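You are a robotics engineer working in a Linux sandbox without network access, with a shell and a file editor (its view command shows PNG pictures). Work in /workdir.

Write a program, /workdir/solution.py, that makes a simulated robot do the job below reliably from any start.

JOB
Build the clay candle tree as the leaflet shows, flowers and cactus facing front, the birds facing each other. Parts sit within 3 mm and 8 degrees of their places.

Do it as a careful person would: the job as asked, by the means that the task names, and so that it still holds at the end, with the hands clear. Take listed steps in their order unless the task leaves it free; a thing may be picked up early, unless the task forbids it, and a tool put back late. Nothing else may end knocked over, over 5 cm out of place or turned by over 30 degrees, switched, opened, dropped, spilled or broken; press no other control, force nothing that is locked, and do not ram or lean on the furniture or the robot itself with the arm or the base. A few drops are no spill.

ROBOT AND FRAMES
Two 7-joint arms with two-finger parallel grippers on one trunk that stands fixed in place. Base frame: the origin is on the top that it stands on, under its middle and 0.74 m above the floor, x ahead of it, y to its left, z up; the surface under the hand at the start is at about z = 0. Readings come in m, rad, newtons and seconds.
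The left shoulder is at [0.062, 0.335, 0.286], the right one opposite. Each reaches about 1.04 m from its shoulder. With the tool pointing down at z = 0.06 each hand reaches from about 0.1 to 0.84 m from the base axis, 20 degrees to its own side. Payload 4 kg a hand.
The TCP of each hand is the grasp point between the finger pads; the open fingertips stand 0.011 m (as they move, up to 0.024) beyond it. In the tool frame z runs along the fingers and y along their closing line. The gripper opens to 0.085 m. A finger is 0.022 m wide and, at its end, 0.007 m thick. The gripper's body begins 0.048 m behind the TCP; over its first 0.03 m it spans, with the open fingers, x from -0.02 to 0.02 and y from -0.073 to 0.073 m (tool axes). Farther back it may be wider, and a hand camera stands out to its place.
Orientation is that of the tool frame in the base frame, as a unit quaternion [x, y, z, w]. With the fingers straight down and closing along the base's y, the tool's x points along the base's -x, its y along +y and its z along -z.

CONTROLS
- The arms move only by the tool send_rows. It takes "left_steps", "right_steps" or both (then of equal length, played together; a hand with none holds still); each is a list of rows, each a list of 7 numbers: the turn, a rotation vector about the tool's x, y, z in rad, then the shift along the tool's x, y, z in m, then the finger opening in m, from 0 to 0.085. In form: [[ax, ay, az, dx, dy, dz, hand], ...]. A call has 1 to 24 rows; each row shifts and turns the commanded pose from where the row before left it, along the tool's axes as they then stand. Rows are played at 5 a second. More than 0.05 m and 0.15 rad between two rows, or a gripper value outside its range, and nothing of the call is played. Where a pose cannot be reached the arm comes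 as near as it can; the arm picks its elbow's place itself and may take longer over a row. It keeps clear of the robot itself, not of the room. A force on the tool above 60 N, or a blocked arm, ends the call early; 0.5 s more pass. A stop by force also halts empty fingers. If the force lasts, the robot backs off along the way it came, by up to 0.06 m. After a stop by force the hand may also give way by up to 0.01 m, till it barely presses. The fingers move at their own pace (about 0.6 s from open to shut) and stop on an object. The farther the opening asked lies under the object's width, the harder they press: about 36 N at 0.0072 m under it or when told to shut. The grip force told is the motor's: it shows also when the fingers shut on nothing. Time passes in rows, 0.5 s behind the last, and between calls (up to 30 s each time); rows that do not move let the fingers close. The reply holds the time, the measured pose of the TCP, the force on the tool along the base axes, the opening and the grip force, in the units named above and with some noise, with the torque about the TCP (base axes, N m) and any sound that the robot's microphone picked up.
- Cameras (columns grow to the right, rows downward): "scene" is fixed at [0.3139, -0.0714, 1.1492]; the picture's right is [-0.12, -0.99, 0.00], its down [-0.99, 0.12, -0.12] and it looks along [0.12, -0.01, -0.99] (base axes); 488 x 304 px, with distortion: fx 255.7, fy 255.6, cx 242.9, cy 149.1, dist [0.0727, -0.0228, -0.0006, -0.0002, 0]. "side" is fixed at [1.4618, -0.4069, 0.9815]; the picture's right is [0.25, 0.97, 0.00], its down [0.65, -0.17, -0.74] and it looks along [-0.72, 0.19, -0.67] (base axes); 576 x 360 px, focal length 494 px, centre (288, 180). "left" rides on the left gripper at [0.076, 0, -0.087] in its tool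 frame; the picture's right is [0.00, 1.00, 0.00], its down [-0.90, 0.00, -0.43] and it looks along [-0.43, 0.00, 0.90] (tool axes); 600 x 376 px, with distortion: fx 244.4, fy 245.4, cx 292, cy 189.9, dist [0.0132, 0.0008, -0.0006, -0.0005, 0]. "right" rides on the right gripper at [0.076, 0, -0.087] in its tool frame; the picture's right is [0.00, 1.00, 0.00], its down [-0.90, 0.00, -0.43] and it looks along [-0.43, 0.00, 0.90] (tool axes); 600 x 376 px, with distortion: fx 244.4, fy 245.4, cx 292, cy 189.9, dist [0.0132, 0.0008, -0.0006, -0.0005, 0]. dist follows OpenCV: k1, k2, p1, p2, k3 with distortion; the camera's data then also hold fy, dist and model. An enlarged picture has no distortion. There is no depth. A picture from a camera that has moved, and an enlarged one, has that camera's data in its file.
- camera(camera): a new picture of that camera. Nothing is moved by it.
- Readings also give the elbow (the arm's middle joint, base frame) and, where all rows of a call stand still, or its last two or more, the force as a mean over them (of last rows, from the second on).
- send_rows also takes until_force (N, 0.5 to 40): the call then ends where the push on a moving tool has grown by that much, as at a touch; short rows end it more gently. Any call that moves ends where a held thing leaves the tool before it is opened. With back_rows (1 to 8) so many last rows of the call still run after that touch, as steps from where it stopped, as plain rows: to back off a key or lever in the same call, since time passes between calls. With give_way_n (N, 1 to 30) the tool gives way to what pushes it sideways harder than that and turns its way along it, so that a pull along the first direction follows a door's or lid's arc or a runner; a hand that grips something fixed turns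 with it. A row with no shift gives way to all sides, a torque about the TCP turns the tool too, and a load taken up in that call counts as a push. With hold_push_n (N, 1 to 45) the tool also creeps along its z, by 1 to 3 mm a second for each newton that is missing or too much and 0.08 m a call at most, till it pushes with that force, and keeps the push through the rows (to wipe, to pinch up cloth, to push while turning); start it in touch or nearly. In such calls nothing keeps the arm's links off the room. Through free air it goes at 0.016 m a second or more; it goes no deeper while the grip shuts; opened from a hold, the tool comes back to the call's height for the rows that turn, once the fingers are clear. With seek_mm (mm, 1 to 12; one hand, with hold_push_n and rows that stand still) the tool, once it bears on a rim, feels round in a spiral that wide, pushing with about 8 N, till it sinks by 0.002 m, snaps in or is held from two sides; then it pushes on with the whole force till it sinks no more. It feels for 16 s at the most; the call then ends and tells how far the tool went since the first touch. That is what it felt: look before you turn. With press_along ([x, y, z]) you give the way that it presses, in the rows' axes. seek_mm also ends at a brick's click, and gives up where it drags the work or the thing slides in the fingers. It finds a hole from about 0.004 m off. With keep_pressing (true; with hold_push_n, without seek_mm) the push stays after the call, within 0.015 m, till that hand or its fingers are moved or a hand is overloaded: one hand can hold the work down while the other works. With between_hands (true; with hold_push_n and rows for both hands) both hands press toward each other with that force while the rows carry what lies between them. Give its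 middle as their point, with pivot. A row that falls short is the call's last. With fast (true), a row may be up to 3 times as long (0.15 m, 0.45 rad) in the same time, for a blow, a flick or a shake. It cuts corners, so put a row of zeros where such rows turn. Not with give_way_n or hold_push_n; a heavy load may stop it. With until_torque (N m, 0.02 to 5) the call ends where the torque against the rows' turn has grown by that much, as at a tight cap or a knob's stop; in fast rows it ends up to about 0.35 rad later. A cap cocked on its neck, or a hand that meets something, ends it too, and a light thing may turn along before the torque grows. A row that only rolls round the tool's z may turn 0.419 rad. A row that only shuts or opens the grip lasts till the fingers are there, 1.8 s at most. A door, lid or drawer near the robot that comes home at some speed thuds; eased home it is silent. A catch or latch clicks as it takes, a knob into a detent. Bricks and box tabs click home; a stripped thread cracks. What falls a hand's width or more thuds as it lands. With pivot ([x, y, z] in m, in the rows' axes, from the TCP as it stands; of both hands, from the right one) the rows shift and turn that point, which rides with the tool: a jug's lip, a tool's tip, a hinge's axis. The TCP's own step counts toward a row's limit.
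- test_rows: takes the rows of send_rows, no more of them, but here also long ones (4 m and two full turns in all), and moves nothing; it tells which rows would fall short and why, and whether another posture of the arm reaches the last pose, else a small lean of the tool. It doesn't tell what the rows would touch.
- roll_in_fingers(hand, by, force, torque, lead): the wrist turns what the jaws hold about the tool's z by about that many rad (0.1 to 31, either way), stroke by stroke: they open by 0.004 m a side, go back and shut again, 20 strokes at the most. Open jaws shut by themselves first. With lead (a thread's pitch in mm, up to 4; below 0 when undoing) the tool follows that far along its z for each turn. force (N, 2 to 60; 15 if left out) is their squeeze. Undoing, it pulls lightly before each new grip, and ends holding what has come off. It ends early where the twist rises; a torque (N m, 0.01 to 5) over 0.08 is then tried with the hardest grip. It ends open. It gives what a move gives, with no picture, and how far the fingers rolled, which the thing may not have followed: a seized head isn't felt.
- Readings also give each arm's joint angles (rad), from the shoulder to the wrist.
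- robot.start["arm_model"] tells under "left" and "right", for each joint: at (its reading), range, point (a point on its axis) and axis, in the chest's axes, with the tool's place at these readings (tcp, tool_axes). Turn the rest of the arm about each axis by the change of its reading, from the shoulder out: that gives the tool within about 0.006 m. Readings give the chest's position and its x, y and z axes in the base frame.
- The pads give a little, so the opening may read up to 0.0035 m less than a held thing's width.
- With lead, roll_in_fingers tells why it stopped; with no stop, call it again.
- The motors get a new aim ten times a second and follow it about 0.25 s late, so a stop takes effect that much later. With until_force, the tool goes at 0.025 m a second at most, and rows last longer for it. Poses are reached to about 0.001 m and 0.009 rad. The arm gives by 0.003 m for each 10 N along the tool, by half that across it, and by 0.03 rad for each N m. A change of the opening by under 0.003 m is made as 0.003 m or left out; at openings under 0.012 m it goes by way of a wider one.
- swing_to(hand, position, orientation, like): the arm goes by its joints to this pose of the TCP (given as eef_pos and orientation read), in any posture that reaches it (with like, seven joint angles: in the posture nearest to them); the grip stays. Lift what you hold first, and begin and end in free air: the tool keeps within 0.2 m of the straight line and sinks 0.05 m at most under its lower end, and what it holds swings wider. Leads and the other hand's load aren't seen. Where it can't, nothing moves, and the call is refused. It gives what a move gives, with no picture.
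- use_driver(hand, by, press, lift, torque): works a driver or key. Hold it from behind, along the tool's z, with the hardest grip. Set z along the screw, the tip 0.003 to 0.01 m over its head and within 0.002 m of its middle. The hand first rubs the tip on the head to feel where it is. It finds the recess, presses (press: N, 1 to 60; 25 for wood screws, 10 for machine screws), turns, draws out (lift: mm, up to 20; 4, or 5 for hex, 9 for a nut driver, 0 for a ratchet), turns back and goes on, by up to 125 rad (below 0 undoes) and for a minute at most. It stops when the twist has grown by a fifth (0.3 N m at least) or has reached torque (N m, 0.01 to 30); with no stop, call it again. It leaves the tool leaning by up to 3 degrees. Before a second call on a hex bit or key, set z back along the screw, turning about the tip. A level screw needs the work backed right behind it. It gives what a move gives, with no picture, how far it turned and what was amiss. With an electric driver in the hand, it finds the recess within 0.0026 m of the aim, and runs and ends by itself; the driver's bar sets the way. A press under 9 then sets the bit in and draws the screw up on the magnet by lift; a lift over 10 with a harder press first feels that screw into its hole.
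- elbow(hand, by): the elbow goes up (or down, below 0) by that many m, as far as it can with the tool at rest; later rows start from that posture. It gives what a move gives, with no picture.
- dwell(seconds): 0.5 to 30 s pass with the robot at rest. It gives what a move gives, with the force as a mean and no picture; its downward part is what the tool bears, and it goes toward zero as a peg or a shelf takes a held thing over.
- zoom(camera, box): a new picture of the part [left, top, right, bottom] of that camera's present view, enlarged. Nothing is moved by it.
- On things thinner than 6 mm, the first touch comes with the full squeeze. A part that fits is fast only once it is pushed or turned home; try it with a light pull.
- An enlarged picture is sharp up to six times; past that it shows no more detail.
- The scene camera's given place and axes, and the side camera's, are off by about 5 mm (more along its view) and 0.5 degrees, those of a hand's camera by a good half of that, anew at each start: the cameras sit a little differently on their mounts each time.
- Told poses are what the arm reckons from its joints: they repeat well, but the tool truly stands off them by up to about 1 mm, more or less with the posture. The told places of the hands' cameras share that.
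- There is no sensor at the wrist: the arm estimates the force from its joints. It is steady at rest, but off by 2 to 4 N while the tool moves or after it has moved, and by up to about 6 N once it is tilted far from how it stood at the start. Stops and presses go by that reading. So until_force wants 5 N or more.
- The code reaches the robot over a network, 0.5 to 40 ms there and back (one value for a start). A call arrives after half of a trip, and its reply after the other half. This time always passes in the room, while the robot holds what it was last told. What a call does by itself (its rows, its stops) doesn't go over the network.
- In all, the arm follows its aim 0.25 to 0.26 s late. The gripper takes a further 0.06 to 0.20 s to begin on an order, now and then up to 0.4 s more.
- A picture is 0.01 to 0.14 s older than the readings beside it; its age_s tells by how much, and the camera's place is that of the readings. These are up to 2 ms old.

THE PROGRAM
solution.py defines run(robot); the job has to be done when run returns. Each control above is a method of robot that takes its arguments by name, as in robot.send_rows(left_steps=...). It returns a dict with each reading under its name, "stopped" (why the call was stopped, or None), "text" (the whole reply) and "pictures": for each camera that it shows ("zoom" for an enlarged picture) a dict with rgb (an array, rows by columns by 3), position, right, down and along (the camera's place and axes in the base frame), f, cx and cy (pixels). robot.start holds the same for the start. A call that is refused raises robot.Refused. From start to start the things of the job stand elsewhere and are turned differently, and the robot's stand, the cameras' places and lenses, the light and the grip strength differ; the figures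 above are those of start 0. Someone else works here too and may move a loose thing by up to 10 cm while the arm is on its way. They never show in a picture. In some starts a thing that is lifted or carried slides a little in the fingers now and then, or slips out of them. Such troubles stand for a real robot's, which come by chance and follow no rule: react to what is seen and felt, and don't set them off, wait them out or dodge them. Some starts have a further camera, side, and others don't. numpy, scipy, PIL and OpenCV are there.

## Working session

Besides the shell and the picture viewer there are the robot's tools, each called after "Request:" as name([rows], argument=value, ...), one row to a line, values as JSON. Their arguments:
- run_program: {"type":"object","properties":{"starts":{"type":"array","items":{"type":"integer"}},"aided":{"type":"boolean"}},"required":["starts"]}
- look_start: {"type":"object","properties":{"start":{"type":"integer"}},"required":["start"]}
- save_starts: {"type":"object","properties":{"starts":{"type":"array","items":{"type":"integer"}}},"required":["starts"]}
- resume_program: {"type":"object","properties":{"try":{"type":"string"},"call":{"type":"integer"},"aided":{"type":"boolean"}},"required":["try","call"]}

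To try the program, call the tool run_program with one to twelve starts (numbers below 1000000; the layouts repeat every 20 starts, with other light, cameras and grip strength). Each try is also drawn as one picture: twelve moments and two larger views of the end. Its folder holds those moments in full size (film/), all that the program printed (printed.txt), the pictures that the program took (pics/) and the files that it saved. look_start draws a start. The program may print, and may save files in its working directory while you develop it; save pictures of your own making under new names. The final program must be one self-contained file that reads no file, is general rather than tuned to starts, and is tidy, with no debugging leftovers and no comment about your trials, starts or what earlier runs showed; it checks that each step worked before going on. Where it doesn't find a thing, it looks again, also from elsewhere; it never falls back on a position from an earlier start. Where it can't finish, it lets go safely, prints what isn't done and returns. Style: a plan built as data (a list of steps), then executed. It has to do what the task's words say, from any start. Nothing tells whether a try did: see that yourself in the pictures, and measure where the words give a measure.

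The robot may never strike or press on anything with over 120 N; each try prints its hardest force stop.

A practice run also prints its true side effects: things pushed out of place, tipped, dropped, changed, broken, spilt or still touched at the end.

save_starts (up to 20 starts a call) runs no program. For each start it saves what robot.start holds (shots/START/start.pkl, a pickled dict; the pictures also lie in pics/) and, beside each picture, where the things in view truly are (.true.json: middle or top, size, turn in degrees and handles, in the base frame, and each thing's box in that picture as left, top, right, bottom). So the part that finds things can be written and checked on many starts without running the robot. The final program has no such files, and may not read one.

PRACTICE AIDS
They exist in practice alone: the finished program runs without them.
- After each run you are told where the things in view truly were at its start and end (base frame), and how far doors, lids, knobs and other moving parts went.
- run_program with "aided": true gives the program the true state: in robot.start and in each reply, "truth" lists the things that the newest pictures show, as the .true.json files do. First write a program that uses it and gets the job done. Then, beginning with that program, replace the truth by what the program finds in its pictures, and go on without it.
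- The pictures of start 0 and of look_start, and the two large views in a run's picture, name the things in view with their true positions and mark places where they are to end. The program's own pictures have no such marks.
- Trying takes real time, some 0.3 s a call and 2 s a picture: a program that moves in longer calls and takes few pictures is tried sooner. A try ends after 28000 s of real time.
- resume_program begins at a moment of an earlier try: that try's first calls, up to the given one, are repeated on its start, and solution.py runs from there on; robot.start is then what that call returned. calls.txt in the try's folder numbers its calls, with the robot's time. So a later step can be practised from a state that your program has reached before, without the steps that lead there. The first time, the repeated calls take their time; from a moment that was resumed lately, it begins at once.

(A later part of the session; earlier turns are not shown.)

```bash
cd /workdir && ls -la . src dev runs && cat src/00_head.py src/10_solids.py
```

```text
.:
total 40
drwxr-xr-x  8 agent agent 4096 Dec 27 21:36 .
drwxr-xr-x 22 root  root  4096 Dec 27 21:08 ..
drwxr-xr-x  2 agent agent 4096 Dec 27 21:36 dev
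drwxr-xr-x  2 agent agent 4096 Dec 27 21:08 pics
drwxr-xr-x  8 agent agent 4096 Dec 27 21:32 runs
drwxr-xr-x 22 agent agent 4096 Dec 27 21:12 shots
-rw-r--r--  1 agent agent 5333 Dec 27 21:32 solution.py
drwxr-xr-x  2 agent agent 4096 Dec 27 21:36 src
drwxr-xr-x  3 agent agent 4096 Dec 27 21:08 start0

dev:
total 25116
drwxr-xr-x 2 agent agent    4096 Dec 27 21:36 .
drwxr-xr-x 8 agent agent    4096 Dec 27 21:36 ..
-rw-r--r-- 1 agent agent    6298 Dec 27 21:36 b.pkl
-rw-r--r-- 1 agent agent    5783 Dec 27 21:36 bundle.py
-rw-r--r-- 1 agent agent    1883 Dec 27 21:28 common.py
-rw-r--r-- 1 agent agent     730 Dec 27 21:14 e1.py
-rw-r--r-- 1 agent agent    2400 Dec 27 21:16 e2.py
-rw-r--r-- 1 agent agent    3127 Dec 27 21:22 e3.py
-rw-r--r-- 1 agent agent    2495 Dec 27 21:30 e4.py
-rw-r--r-- 1 agent agent     643 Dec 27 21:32 e5.py
-rw-r--r-- 1 agent agent    1205 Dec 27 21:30 ikfit.py
-rw-r--r-- 1 agent agent 1715209 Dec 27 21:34 m1.png
-rw-r--r-- 1 agent agent 2428030 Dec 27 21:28 m2.png
-rw-r--r-- 1 agent agent 2804425 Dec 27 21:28 m3.png
-rw-r--r-- 1 agent agent     863 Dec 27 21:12 montage.py
-rw-r--r-- 1 agent agent  575589 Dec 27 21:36 ov_003_006.png
-rw-r--r-- 1 agent agent  478204 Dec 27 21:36 ov_003_007.png
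-rw-r--r-- 1 agent agent  495342 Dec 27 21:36 ov_003_008.png
-rw-r--r-- 1 agent agent  592705 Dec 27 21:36 ov_003_010.png
-rw-r--r-- 1 agent agent  475951 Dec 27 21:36 ov_003_011.png
-rw-r--r-- 1 agent agent  517142 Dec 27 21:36 ov_003_012.png
-rw-r--r-- 1 agent agent  534881 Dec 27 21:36 ov_003_014.png
-rw-r--r-- 1 agent agent  637243 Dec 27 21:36 ov_003_015.png
-rw-r--r-- 1 agent agent  448017 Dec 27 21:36 ov_003_016.png
-rw-r--r-- 1 agent agent  528886 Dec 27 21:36 ov_003_019.png
-rw-r--r-- 1 agent agent  635982 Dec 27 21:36 ov_003_020.png
-rw-r--r-- 1 agent agent  446860 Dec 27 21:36 ov_003_021.png
-rw-r--r-- 1 agent agent  520024 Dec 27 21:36 ov_004_008.png
-rw-r--r-- 1 agent agent  524079 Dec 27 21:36 ov_004_013.png
-rw-r--r-- 1 agent agent  444820 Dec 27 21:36 ov_004_018.png
-rw-r--r-- 1 agent agent  571302 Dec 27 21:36 ov_004_023.png
-rw-r--r-- 1 agent agent  463226 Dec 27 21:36 ov_004_028.png
-rw-r--r-- 1 agent agent  530920 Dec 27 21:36 ov_004_033.png
-rw-r--r-- 1 agent agent  471497 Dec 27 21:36 ov_004_038.png
-rw-r--r-- 1 agent agent  455455 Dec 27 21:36 ov_004_043.png
-rw-r--r-- 1 agent agent  463146 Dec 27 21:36 ov_004_048.png
-rw-r--r-- 1 agent agent  614940 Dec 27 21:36 ov_004_055.png
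-rw-r--r-- 1 agent agent  627367 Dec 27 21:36 ov_004_060.png
-rw-r--r-- 1 agent agent  494768 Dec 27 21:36 ov_004_064.png
-rw-r--r-- 1 agent agent  524117 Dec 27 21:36 ov_004_069.png
-rw-r--r-- 1 agent agent  512039 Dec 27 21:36 ov_004_074.png
-rw-r--r-- 1 agent agent  492731 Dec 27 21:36 ov_004_079.png
-rw-r--r-- 1 agent agent  486434 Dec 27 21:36 ov_004_084.png
-rw-r--r-- 1 agent agent  441896 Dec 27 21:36 ov_004_089.png
-rw-r--r-- 1 agent agent  439045 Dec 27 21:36 ov_004_093.png
-rw-r--r-- 1 agent agent  647564 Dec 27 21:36 ov_004_098.png
-rw-r--r-- 1 agent agent  588982 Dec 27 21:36 ov_004_102.png
-rw-r--r-- 1 agent agent  491188 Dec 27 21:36 ov_004_107.png
-rw-r--r-- 1 agent agent  548523 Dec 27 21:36 ov_006_039.png
-rw-r--r-- 1 agent agent  520207 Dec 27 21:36 ov_006_044.png
-rw-r--r-- 1 agent agent  369680 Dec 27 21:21 ref.png
-rw-r--r-- 1 agent agent    3619 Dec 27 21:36 shapes_fit.py
-rw-r--r-- 1 agent agent    3504 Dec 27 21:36 shapes_t.py
-rw-r--r-- 1 agent agent    1317 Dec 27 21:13 top.py
-rw-r--r-- 1 agent agent    4690 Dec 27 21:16 x_base.py

runs:
total 32
drwxr-xr-x 8 agent agent 4096 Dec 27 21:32 .
drwxr-xr-x 8 agent agent 4096 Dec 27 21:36 ..
drwxr-xr-x 4 agent agent 4096 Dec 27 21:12 002_start9
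drwxr-xr-x 4 agent agent 4096 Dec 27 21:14 003_start9
drwxr-xr-x 4 agent agent 4096 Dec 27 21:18 004_start9
drwxr-xr-x 4 agent agent 4096 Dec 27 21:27 005_start9
drwxr-xr-x 4 agent agent 4096 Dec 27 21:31 006_start9
drwxr-xr-x 4 agent agent 4096 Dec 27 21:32 007_start12

src:
total 28
drwxr-xr-x 2 agent agent 4096 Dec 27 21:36 .
drwxr-xr-x 8 agent agent 4096 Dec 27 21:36 ..
-rw-r--r-- 1 agent agent 2499 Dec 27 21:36 00_head.py
-rw-r--r-- 1 agent agent 3338 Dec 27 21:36 10_solids.py
-rw-r--r-- 1 agent agent 8502 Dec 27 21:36 30_view.py
"""Builds the clay candle tree of the leaflet with two arms, guided by the hand cameras.

The parts are modelled as unions of simple solids. They are found by colour, measured by
fitting their outlines to enlarged pictures, and moved along paths that are checked against
everything known to stand on the table. Lengths are in metres, unless they say mm.
"""
import functools
import itertools
from collections import namedtuple

import cv2
import numpy as np
from scipy.spatial import cKDTree
from scipy.spatial.transform import Rotation

MM = 1e-3
DEG = np.pi / 180
UP = np.array([0.0, 0.0, 1.0])


# ---------------------------------------------------------------- poses (4 x 4 matrices)

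def pose(position=(0, 0, 0), turn=(0, 0, 0)):
    """A pose from a position and a rotation vector or matrix."""
    result = np.eye(4)
    turn = np.asarray(turn, float)
    result[:3, :3] = turn if turn.ndim == 2 else cv2.Rodrigues(turn)[0]
    result[:3, 3] = position
    return result


def yawed(angle):
    return pose(turn=(0, 0, angle))


def inverse(frame):
    return pose(-frame[:3, :3].T @ frame[:3, 3], frame[:3, :3].T)


def apply(frame, points):
    return np.asarray(points) @ frame[:3, :3].T + frame[:3, 3]


def shifted(frame, shift):
    return pose(shift) @ frame


def raised(frame, height):
    return shifted(frame, UP * height)


def turn_vector(matrix):
    return Rotation.from_matrix(matrix[..., :3, :3]).as_rotvec()


def gap_between(one, other):
    """Distance and angle between two poses."""
    change = inverse(one) @ other
    return np.linalg.norm(change[:3, 3]), np.linalg.norm(turn_vector(change))


def blend(one, other, share):
    turn = turn_vector(inverse(one) @ other) * share
    return shifted(one @ pose(turn=turn), (other[:3, 3] - one[:3, 3]) * share)


def yaw_of(frame):
    return np.arctan2(frame[1, 0], frame[0, 0])


def lean_of(frame):
    return np.arccos(np.clip(frame[2, 2], -1, 1))


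def unit(vectors):
    return vectors / (np.linalg.norm(vectors, axis=-1, keepdims=True) + 1e-12)


def frame_about(axis):
    """A rotation matrix whose third column is the given direction."""
    axis = unit(np.asarray(axis, float))
    side = unit(np.cross([0, 1, 0] if abs(axis[1]) < 0.9 else [1, 0, 0], axis))
    return np.stack([side, np.cross(axis, side), axis], 1)


def wrap(angle, period=2 * np.pi):
    return (angle + period / 2) % period - period / 2


def grid(*axes):
    return np.stack(np.meshgrid(*axes, indexing="ij"), -1).reshape(-1, len(axes))


# ---------------------------------------------------------------- solids (given in mm)

BLUE, GREEN, YELLOW, ORANGE, RED, PINK, WHITE, BLACK, SHADE, UNKNOWN = range(10)
Solid = namedtuple("Solid", "form colour centre axes taper")
CUBE = grid([-1, 1], [-1, 1], [-1, 1])


def ball(colour, centre, radii, slope=0):
    """An ellipsoid whose x axis rises by slope degrees."""
    axes = pose(turn=(0, -slope * DEG, 0))[:3, :3] * radii
    return [Solid("ball", colour, np.array(centre) * MM, axes * MM, 0)]


def box(colour, centre, halves, slope=0):
    return [ball(colour, centre, halves, slope)[0]._replace(form="box")]


def cone(colour, start, end, radius, end_radius):
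    half = np.subtract(end, start) / 2
    mean = (radius + end_radius) / 2
    axes = frame_about(half) * (mean, mean, np.linalg.norm(half))
    return [Solid("cone", colour, (start + half) * MM, axes * MM, end_radius / mean - 1)]


def lathe(colour, profile, at=(0, 0, 0)):
    """A turned shape from (height, radius) pairs."""
    return [solid for (z0, r0), (z1, r1) in zip(profile, profile[1:]) if z1 > z0
            for solid in cone(colour, at + UP * z0, at + UP * z1, r0, r1)]


def turned(solids, frame):
    return [s._replace(centre=apply(frame, s.centre), axes=frame[:3, :3] @ s.axes) for s in solids]


def both_ways(solids):
    """The solids together with their copy turned half round."""
    return solids + turned(solids, yawed(np.pi))


def first_hit(solid, origin, x, y, z):
    """Where rays (x, y, z) from origin, all in the solid's unit frame, enter it; else inf."""
    ox, oy, oz = origin
    if solid.form == "box":
        planes = [((-1 - o) / d, (1 - o) / d) for o, d in zip(origin, (x, y, z))]
        near = np.max([np.minimum(*pair) for pair in planes], 0)
        return np.where(near < np.min([np.maximum(*pair) for pair in planes], 0), near, np.inf)
    if solid.form == "ball":
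        a, b = x * x + y * y + z * z, ox * x + oy * y + oz * z
        entry = (-b - np.sqrt(b * b - a * (origin @ origin - 1))) / a
        return np.where(entry > 0, entry, np.inf)
    radius, growth = 1 + solid.taper * oz, solid.taper * z
    a, b = x * x + y * y - growth * growth, ox * x + oy * y - radius * growth
    wall = (-b - np.sqrt(b * b - a * (ox * ox + oy * oy - radius * radius))) / a
    wall = np.where(np.abs(oz + wall * z) <= 1, wall, np.inf)
    cap = (np.sign(oz) - oz) / z
    on_cap = np.hypot(ox + cap * x, oy + cap * y) <= 1 + solid.taper * np.sign(oz)
    return np.minimum(wall, np.where(on_cap, cap, np.inf))


def surface_points(solids, spacing):
    """Points all over the solids' surfaces, about spacing apart."""
    clouds = []
    for solid in solids:
        reach = np.linalg.norm(solid.axes, axis=0) * (1 + abs(solid.taper))
        points = grid(*[np.linspace(-1, 1, int(3 * r / spacing) + 2) for r in reach])
        points = points[np.abs(points).max(1) > 0.999]
        if solid.form == "ball":
            points = unit(points)
        elif solid.form == "cone":
            flat = points[:, :2]
            size = np.abs(flat).max(1) * (1 + solid.taper * points[:, 2])
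            points[:, :2] = unit(flat) * size[:, None]
        clouds.append(points @ solid.axes.T + solid.centre)
    cloud = np.concatenate(clouds)
    return cloud[np.unique(np.round(cloud / spacing), axis=0, return_index=True)[1]]
```

```bash
cd /workdir && cat src/30_view.py dev/shapes_t.py dev/shapes_fit.py
```

```text
# ---------------------------------------------------------------- pictures

class View:
    """A pinhole picture; frame holds the camera's right, down and along axes and its place."""

    def __init__(self, frame, focal, centre, size, rgb=None, grey=None):
        self.frame, self.focal, self.centre = frame, focal, np.array(centre, float)
        self.size, self.rgb, self.grey = np.array(size), rgb, grey
        self.eye = frame[:3, 3]

    @classmethod
    def of(cls, picture, frame=None, grey=None):
        rgb, focal = np.ascontiguousarray(picture["rgb"]), picture["f"]
        centre = picture["cx"], picture["cy"]
        if picture.get("dist") is not None:
            lens = np.array([[focal, 0, centre[0]], [0, picture.get("fy", focal), centre[1]], UP])
            ideal = np.array([[focal, 0, centre[0]], [0, focal, centre[1]], UP])
            rgb = cv2.undistort(rgb, lens, np.array(picture["dist"], float), None, ideal)
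        frame = told_frame(picture) if frame is None else frame
        return cls(frame, focal, centre, rgb.shape[1::-1], rgb.astype(np.float32), grey)

    def local(self, points):
        return (points - self.eye) @ self.frame[:3, :3]

    def project(self, points):
        local = self.local(points)
        return local[..., :2] / np.maximum(local[..., 2:], 1e-3) * self.focal + self.centre

    def rays(self, pixels):
        """Directions through pixels, scaled to unit depth."""
        flat = (pixels - self.centre) / self.focal
        return flat @ self.frame[:3, :2].T + self.frame[:3, 2]

    def on_level(self, pixels, height):
        rays = self.rays(pixels)
        return self.eye + rays * (height - self.eye[2]) / np.minimum(rays[..., 2:], -1e-3)

    def shows(self, pixels, margin=0):
        return ((pixels > margin) & (pixels < self.size - margin)).all(-1)

    def sample(self, pixels):
        """Colours at a two-dimensional array of pixels."""
        return cv2.remap(self.rgb, (pixels - 0.5).astype(np.float32), None, cv2.INTER_LINEAR,
                         borderMode=cv2.BORDER_REPLICATE)

    def window(self, points, pixels):
        """A slightly rolled virtual view of about so many pixels around the points in sight."""
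        seen = self.project(points)
        low, high = np.maximum(seen.min(0) - 3, 0), np.minimum(seen.max(0) + 3, self.size)
        if (high - low < 4).any():
            return None
        roll = yawed(0.2)
        corners = (grid(*zip(low, high)) - self.centre) @ roll[:2, :2]
        scale = min(1.5, np.sqrt(pixels / np.prod(np.ptp(corners, axis=0))))
        size = np.ceil(np.ptp(corners, axis=0) * scale).astype(int)
        return View(self.frame @ roll, self.focal * scale, -corners.min(0) * scale, size)


def told_frame(picture):
    axes = np.stack([picture["right"], picture["down"], picture["along"]], 1)
    return pose(picture["position"], Rotation.from_matrix(axes).as_matrix())


def corners_of(solids):
    return np.concatenate([s.centre + CUBE * (1 + abs(s.taper), 1 + abs(s.taper), 1) @ s.axes.T
                           for s in solids])


def render(view, solids):
    """The depth and the number of the nearest solid (or -1) at each pixel."""
    width, height = view.size
    depth, which = np.full((height, width), np.inf), np.full((height, width), -1)
    xs, ys = ((np.arange(n) + 0.5 - c) / view.focal for n, c in zip(view.size, view.centre))
    corners = view.project(corners_of(solids)).reshape(-1, 8, 2)
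    lows = np.clip(corners.min(1), 0, view.size).astype(int)
    highs = np.clip(corners.max(1) + 1, 0, view.size).astype(int)
    for number in np.flatnonzero((highs > lows).all(1)):
        solid, (left, top), (right, bottom) = solids[number], lows[number], highs[number]
        shrink = np.linalg.inv(solid.axes)
        rays = [a * xs[left:right] + (b * ys[top:bottom, None] + c)
                for a, b, c in shrink @ view.frame[:3, :3]]
        with np.errstate(invalid="ignore", divide="ignore"):
            hit = first_hit(solid, shrink @ (view.eye - solid.centre), *rays)
        patch = np.s_[top:bottom, left:right]
        nearer = (hit > 0) & (hit < depth[patch])
        depth[patch][nearer], which[patch][nearer] = hit[nearer], number
    return depth, which


Outline = namedtuple("Outline", "points normals inner outer solid length")


def outline(view, solids, others=(), pixels=50000):
    """The visible colour edges of the solids, with the colours on their two sides."""
    window = view.window(corners_of(solids), pixels)
    if window is None:
        return None
    every = list(solids) + list(others)
    depth, which = render(window, every)
    colours = np.array([solid.colour for solid in every] + [UNKNOWN])[which]
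    own = (which >= 0) & (which < len(solids))
    regions = np.where(own, colours, np.where(colours == UNKNOWN, UNKNOWN, colours + 16))
    padded = np.pad(regions, 1, mode="edge"), np.pad(depth, 1, mode="edge")
    found = []
    for dx, dy in ((1, 0), (-1, 0), (0, 1), (0, -1)):
        region, beyond = (np.roll(a, (-dy, -dx), (0, 1))[1:-1, 1:-1] for a in padded)
        rows, columns = np.nonzero(own & (region % 16 != colours) & (depth < beyond))
        found.append(np.stack([columns + 0.5 + dx / 2, rows + 0.5 + dy / 2, columns, rows,
                               region[rows, columns] % 16], 1))
    found = np.concatenate(found)
    columns, rows, outer = found[:, 2:].astype(int).T
    inner, normals = colours[rows, columns], np.zeros((len(found), 2))
    for colour in np.unique(inner):
        soft = cv2.GaussianBlur((regions == colour).astype(np.float32), (0, 0), 1.3)
        mine = inner == colour
        normals[mine] = -np.stack([g[rows[mine], columns[mine]] for g in np.gradient(soft)[::-1]], 1)
    points = window.eye + window.rays(found[:, :2]) * depth[rows, columns, None]
    keep = (np.linalg.norm(normals, axis=1) > 0.12) & view.shows(view.project(points), 4)
    keep &= ~((inner == WHITE) & (outer == UNKNOWN))
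    if keep.sum() < 8:
        return None
    length = keep.sum() * view.focal / window.focal
    keep = np.flatnonzero(keep)[::keep.sum() // 700 + 1]
    normals = unit(normals[keep]) @ window.frame[:3, :2].T @ view.frame[:3, :2]
    return Outline(points[keep], normals, inner[keep], outer[keep], which[rows, columns][keep], length)


HUES = {BLUE: (222, 22), GREEN: (138, 36), YELLOW: (46, 13), ORANGE: (17, 11), RED: (0, 10),
        PINK: (328, 18)}


def ramp(values, low, high):
    return np.clip((values - low) / (high - low), 0, 1)


def colour_shares(rgb, grey):
    """How much each pixel looks like each colour; grey is how the table top comes out."""
    hue, strength, value = np.moveaxis(cv2.cvtColor((rgb / grey).astype(np.float32),
                                                    cv2.COLOR_RGB2HSV), -1, 0)
    vivid = ramp(strength, 0.22, 0.42) * ramp(value * strength, 0.05, 0.12)
    shares = np.zeros(hue.shape + (UNKNOWN + 1,), np.float32)
    for colour, (middle, width) in HUES.items():
        shares[..., colour] = vivid * ramp(np.abs(wrap(hue - middle, 360)), width + 5, width - 3)
    shares[..., BLACK] = (1 - vivid) * ramp(value, 0.7, 0.4)
    shares[..., WHITE] = (1 - vivid) * ramp(value, 0.4, 0.7)
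    shares[..., SHADE] = np.clip(1 - value / 1.5, 0, 1)
    return shares


def find_edges(view, edges, pixels, reach):
    """How far along its normal each expected edge lies in the picture, and how plain it is."""
    steps = np.arange(-2 * reach - 8, 2 * reach + 9) / 2
    rgb = view.sample(pixels[:, None] + steps[:, None] * edges.normals[:, None])
    shares, rows = colour_shares(rgb, view.grey), np.arange(len(pixels))
    inside = shares[rows, :, edges.inner] - shares[rows, :, edges.outer]
    brightness = np.log(rgb.sum(2) + 30)
    inside = np.where((edges.inner == SHADE)[:, None], -2 * brightness, inside)
    inside = np.where((edges.outer == SHADE)[:, None], 2 * brightness, inside)
    fall = np.float32([[1] * 5 + [0] + [-1] * 5]) / 5
    contrast = np.minimum(cv2.filter2D(inside.astype(np.float32), -1, fall), 1)
    nearness = (np.abs(steps) <= reach) * (1 - 0.35 * (steps / reach) ** 2)
    best = (contrast * nearness).argmax(1)
    change = np.linalg.norm(np.roll(rgb, 1, 1) - np.roll(rgb, -1, 1), axis=2)
    around = np.clip(best[:, None] + np.arange(-4, 5), 1, len(steps) - 2)
    change = change[rows[:, None], around]
    peak = np.maximum(change - 0.6 * change.max(1, keepdims=True), 0) + 1e-6
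    return (peak * steps[around]).sum(1) / peak.sum(1), ramp(contrast[rows, best], 0.15, 0.55)


# ---------------------------------------------------------------- the kit

def pin(at):
    return lathe(BLACK, [(0, 2.5), (~9, 2.5), (~12, ~1.2)], at)


def collar(colour):
    return lathe(colour, [(0, ~9.5), (0.5, ~10), (~12.5, ~10), (13, ~9.6), (~16.5, ~9.6)])


def hub(colour, height):
    body = lathe(colour, [(0, ~17), (~2, ~19), (height - ~2.5, ~19), (height, ~17)])
    return body + box(SHADE, (0, 0, height / 2), (~4.4, ~4.4, height / 2 + 0.02))


def flower(colour):
    petal = ball(colour, (~11.8, 0, 0), (~6.2, ~4, ~4.7))
    head = ball(WHITE, (0, 0, 0), np.multiply((1, 0, 1), ~6.5) + (0, ~5.8, 0))
    for angle in np.arange(22.5, 360, 45):
        head += turned(petal, pose(turn=(0, angle * DEG, 0)))
    return collar(GREEN) + turned(head, pose(UP * ~32 * MM))


def bough(seats, leaves, root):
    """Seats are (distance, height of the seat, height of the branch under it)."""
    half, joint = [], (12, 0, root)
    for x, top, middle in seats:
        half += cone(WHITE, joint, (x, 0, middle), 7.5, 7.5) + ball(WHITE, (x, 0, middle), 7.5)
        half += cone(WHITE, (x, 0, middle), (x, 0, top - 2), 7, 7) + pin((x, 0, top))
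        half += lathe(GREEN, [(-~4.5, ~10), (-0.6, ~10), (0, ~9.4)], (x, 0, top))
        joint = (x, 0, middle)
    for (x, z, slope), side in itertools.product(leaves, (-1, 1)):
        half += ball(GREEN, (x, side * ~7, z), (~8, ~1.5, ~3.3), slope)
    return hub(WHITE, HUB_HEIGHT) + both_ways(half)


HUB_HEIGHT = ~26
DISC_TOP, TRUNK_TOP, ROD_TOP = ~18, ~76, ~205
FOOT_PINS = [(0, -~63, DISC_TOP)] + [(side * ~45, -~45, DISC_TOP) for side in (-1, 1)]
LONG_SEATS = [(~55, ~22, 9), (~102, ~28, 14), (~153, ~45, 30)]
SHORT_SEATS = [(~75, ~37, 20)]
CUP_TOP, CUP_FLOOR = ~36, 22
SHAPES = {
    "foot": (
        lathe(BLUE, [(0, ~80), (2, ~82), (~14, ~82), (DISC_TOP, ~79)])
        + lathe(WHITE, [(DISC_TOP, ~33), (~34, ~21), (~60, ~17), (TRUNK_TOP, ~19)])
        + box(BLACK, (0, 0, 131), (~4, ~4, ~55.5))
        + lathe(BLACK, [(186, 4.2), (191, 2.5), (193, 2.5)]) + pin((0, 0, ROD_TOP - 12))
        + [solid for at in FOOT_PINS for solid in pin(at)]),
    "long bough": bough(LONG_SEATS, [(~33, ~10, 0), (~78, ~11, 6), (~128, ~22, 18)], 10),
    "short bough": bough(SHORT_SEATS, [(~46, ~15, 10)], 10),
    "tall bead": hub(PINK, 42),
    "short bead": hub(GREEN, 22),
    "pink flower": flower(PINK),
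    "yellow flower": flower(YELLOW),
    "cactus": (
        collar(ORANGE) + ball(GREEN, (0, 0, ~29), (~12, ~5, ~15))
        + both_ways(ball(GREEN, (~11.5, 0, ~46), (~10.5, ~4, ~7.5), ~60)
                    + ball(PINK, (~16.5, 0, ~55), ~3.2))),
    "pineapple": (
        collar(GREEN) + ball(ORANGE, (0, 0, ~28), np.multiply((1, 1, 0), ~12) + UP * ~14.5)
        + lathe(GREEN, [(40, ~3.7), (~49.5, ~8.2), (~54, ~1.5)])),
    "bird": (
        collar(ORANGE) + ball(BLUE, (~1, 0, ~24.5), (~18, ~8.5, ~9), ~12)
        + ball(BLUE, (~14, 0, ~37.5), ~7.3)
        + cone(YELLOW, (20, 0, ~37.5), (~27.5, 0, ~37.5), ~2.7, 0.2)
        + ball(PINK, (-~21.5, 0, ~34.5), (~11.5, ~6, ~3), -~43)
        + [ball(WHITE, (-~2, side * ~7.5, ~25), (~11, ~2, ~5.5), -~10)[0] for side in (-1, 1)]),
    "cup": (
        lathe(YELLOW, [(0, ~9.5), (0.5, ~10), (~12.5, ~10), (~18, ~21), (~21.5, ~21)])
        + lathe(YELLOW, [(21, ~13.8), (CUP_TOP, ~13.8)])
        + lathe(SHADE, [(CUP_TOP - 1, 9.5), (CUP_TOP + 0.02, ~9.5)])),
    "candle": lathe(RED, [(0, ~6.5), (~3, ~8.7), (~56, ~8.7), (~60, ~4)])
    + lathe(WHITE, [(60, 0.6), (65, 0.6)]),
}


# ---------------------------------------------------------------- the kit

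def pin(at):
    return lathe(BLACK, [(0, 2.5), (~9.3, 2.5), (~12.7, ~1.2)], at)


def collar(colour):
    return lathe(colour, [(0, ~9.1), (0.5, ~9.8), (~12.4, ~9.8), (13, ~9.9), (~17, ~9.2)])


def hub(colour, height):
    body = lathe(colour, [(0, ~15), (~3.3, ~18.8), (height - ~3.3, ~18.8), (height, ~15)])
    return body + box(SHADE, (0, 0, height / 2), (~4.3, ~4.3, height / 2 + 0.02))


def flower(colour):
    petal = ball(colour, (~11.6, 0, 0), (~6.2, ~3.8, ~4.6))
    head = ball(WHITE, (0, 0, 0), np.multiply((1, 0, 1), ~6.7) + (0, ~6.1, 0))
    for angle in np.arange(22.5, 360, 45):
        head += turned(petal, pose(turn=(0, angle * DEG, 0)))
    return collar(GREEN) + turned(head, pose(UP * ~32.1 * MM))


def bough(seats, leaves, root):
    """Seats are (distance, height of the seat, height of the branch under it)."""
    half, joint = [], (12, 0, root)
    for x, top, middle in seats:
        half += cone(WHITE, joint, (x, 0, middle), 7.5, 7.5) + ball(WHITE, (x, 0, middle), 7.5)
        half += cone(WHITE, (x, 0, middle), (x, 0, top - 2), 7, 7) + pin((x, 0, top))
        half += lathe(GREEN, [(-~5.1, ~10.7), (-0.6, ~10.9), (0, ~10.2)], (x, 0, top))
        joint = (x, 0, middle)
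    for (x, z, slope), side in itertools.product(leaves, (-1, 1)):
        half += ball(GREEN, (x, side * ~7.1, z), (~8.7, ~1, ~4.2), slope)
    return hub(WHITE, HUB_HEIGHT) + both_ways(half)


HUB_HEIGHT = ~25.9
DISC_TOP, TRUNK_TOP, ROD_TOP = ~22.9, ~76.1, ~203.8
FOOT_PINS = [(0, -~61.2, DISC_TOP)] + [(side * ~43.1, -~43.3, DISC_TOP) for side in (-1, 1)]
LONG_SEATS = [(~56, ~21.1, 9), (~102.1, ~27.1, 14), (~152.1, ~44.2, 30)]
SHORT_SEATS = [(~74, ~36, 20)]
CUP_TOP, CUP_FLOOR = ~36, 22
SHAPES = {
    "foot": (
        lathe(BLUE, [(0, ~78.6), (2, ~82.3), (~12.2, ~84.2), (DISC_TOP, ~80)])
        + lathe(WHITE, [(DISC_TOP, ~34), (~36.7, ~22.8), (~60.5, ~17.8), (TRUNK_TOP, ~21)])
        + box(BLACK, (0, 0, 131), (~4, ~4, ~56.1))
        + lathe(BLACK, [(186, 4.2), (191, 2.5), (193, 2.5)]) + pin((0, 0, ROD_TOP - 12))
        + [solid for at in FOOT_PINS for solid in pin(at)]),
    "long bough": bough(LONG_SEATS, [(~34.4, ~9.9, 0), (~78.1, ~11, 6), (~127.1, ~22.6, 18)], 10),
    "short bough": bough(SHORT_SEATS, [(~46, ~17.1, 10)], 10),
    "tall bead": hub(PINK, 42),
    "short bead": hub(GREEN, 22),
    "pink flower": flower(PINK),
    "yellow flower": flower(YELLOW),
    "cactus": (
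        collar(ORANGE) + ball(GREEN, (0, 0, ~30), (~11.7, ~4.8, ~15.7))
        + both_ways(ball(GREEN, (~10.9, 0, ~48), (~10.4, ~3.8, ~7.3), ~59.9)
                    + ball(PINK, (~16.7, 0, ~58.4), ~3.1))),
    "pineapple": (
        collar(GREEN) + ball(ORANGE, (0, 0, ~29.2), np.multiply((1, 1, 0), ~12.3) + UP * ~14.1)
        + lathe(GREEN, [(40, ~3.2), (~49.9, ~7.8), (~53.8, ~2)])),
    "bird": (
        collar(ORANGE) + ball(BLUE, (~0.1, 0, ~25.1), (~17.7, ~9.2, ~9.5), ~11.9)
        + ball(BLUE, (~13, 0, ~37.8), ~7.2)
        + cone(YELLOW, (20, 0, ~38), (~26.4, 0, ~37.8), ~2.5, 0.2)
        + ball(PINK, (-~20, 0, ~32.3), (~11.4, ~6.9, ~2.9), -~42)
        + [ball(WHITE, (-~2, side * ~8.3, ~26), (~10.5, ~2.3, ~5.4), -~9.8)[0] for side in (-1, 1)]),
    "cup": (
        lathe(YELLOW, [(0, ~9.2), (0.5, ~10), (~13.6, ~9.7), (~19.9, ~20.8), (~22.9, ~21)])
        + lathe(YELLOW, [(21, ~13.3), (CUP_TOP, ~14.5)])
        + lathe(SHADE, [(CUP_TOP - 1, 9.5), (CUP_TOP + 0.02, ~10.7)])),
    "candle": lathe(RED, [(0, ~7.1), (~2.9, ~8.7), (~55.9, ~8.9), (~59.7, ~4.2)])
    + lathe(WHITE, [(60, 0.6), (65, 0.6)]),
}
```

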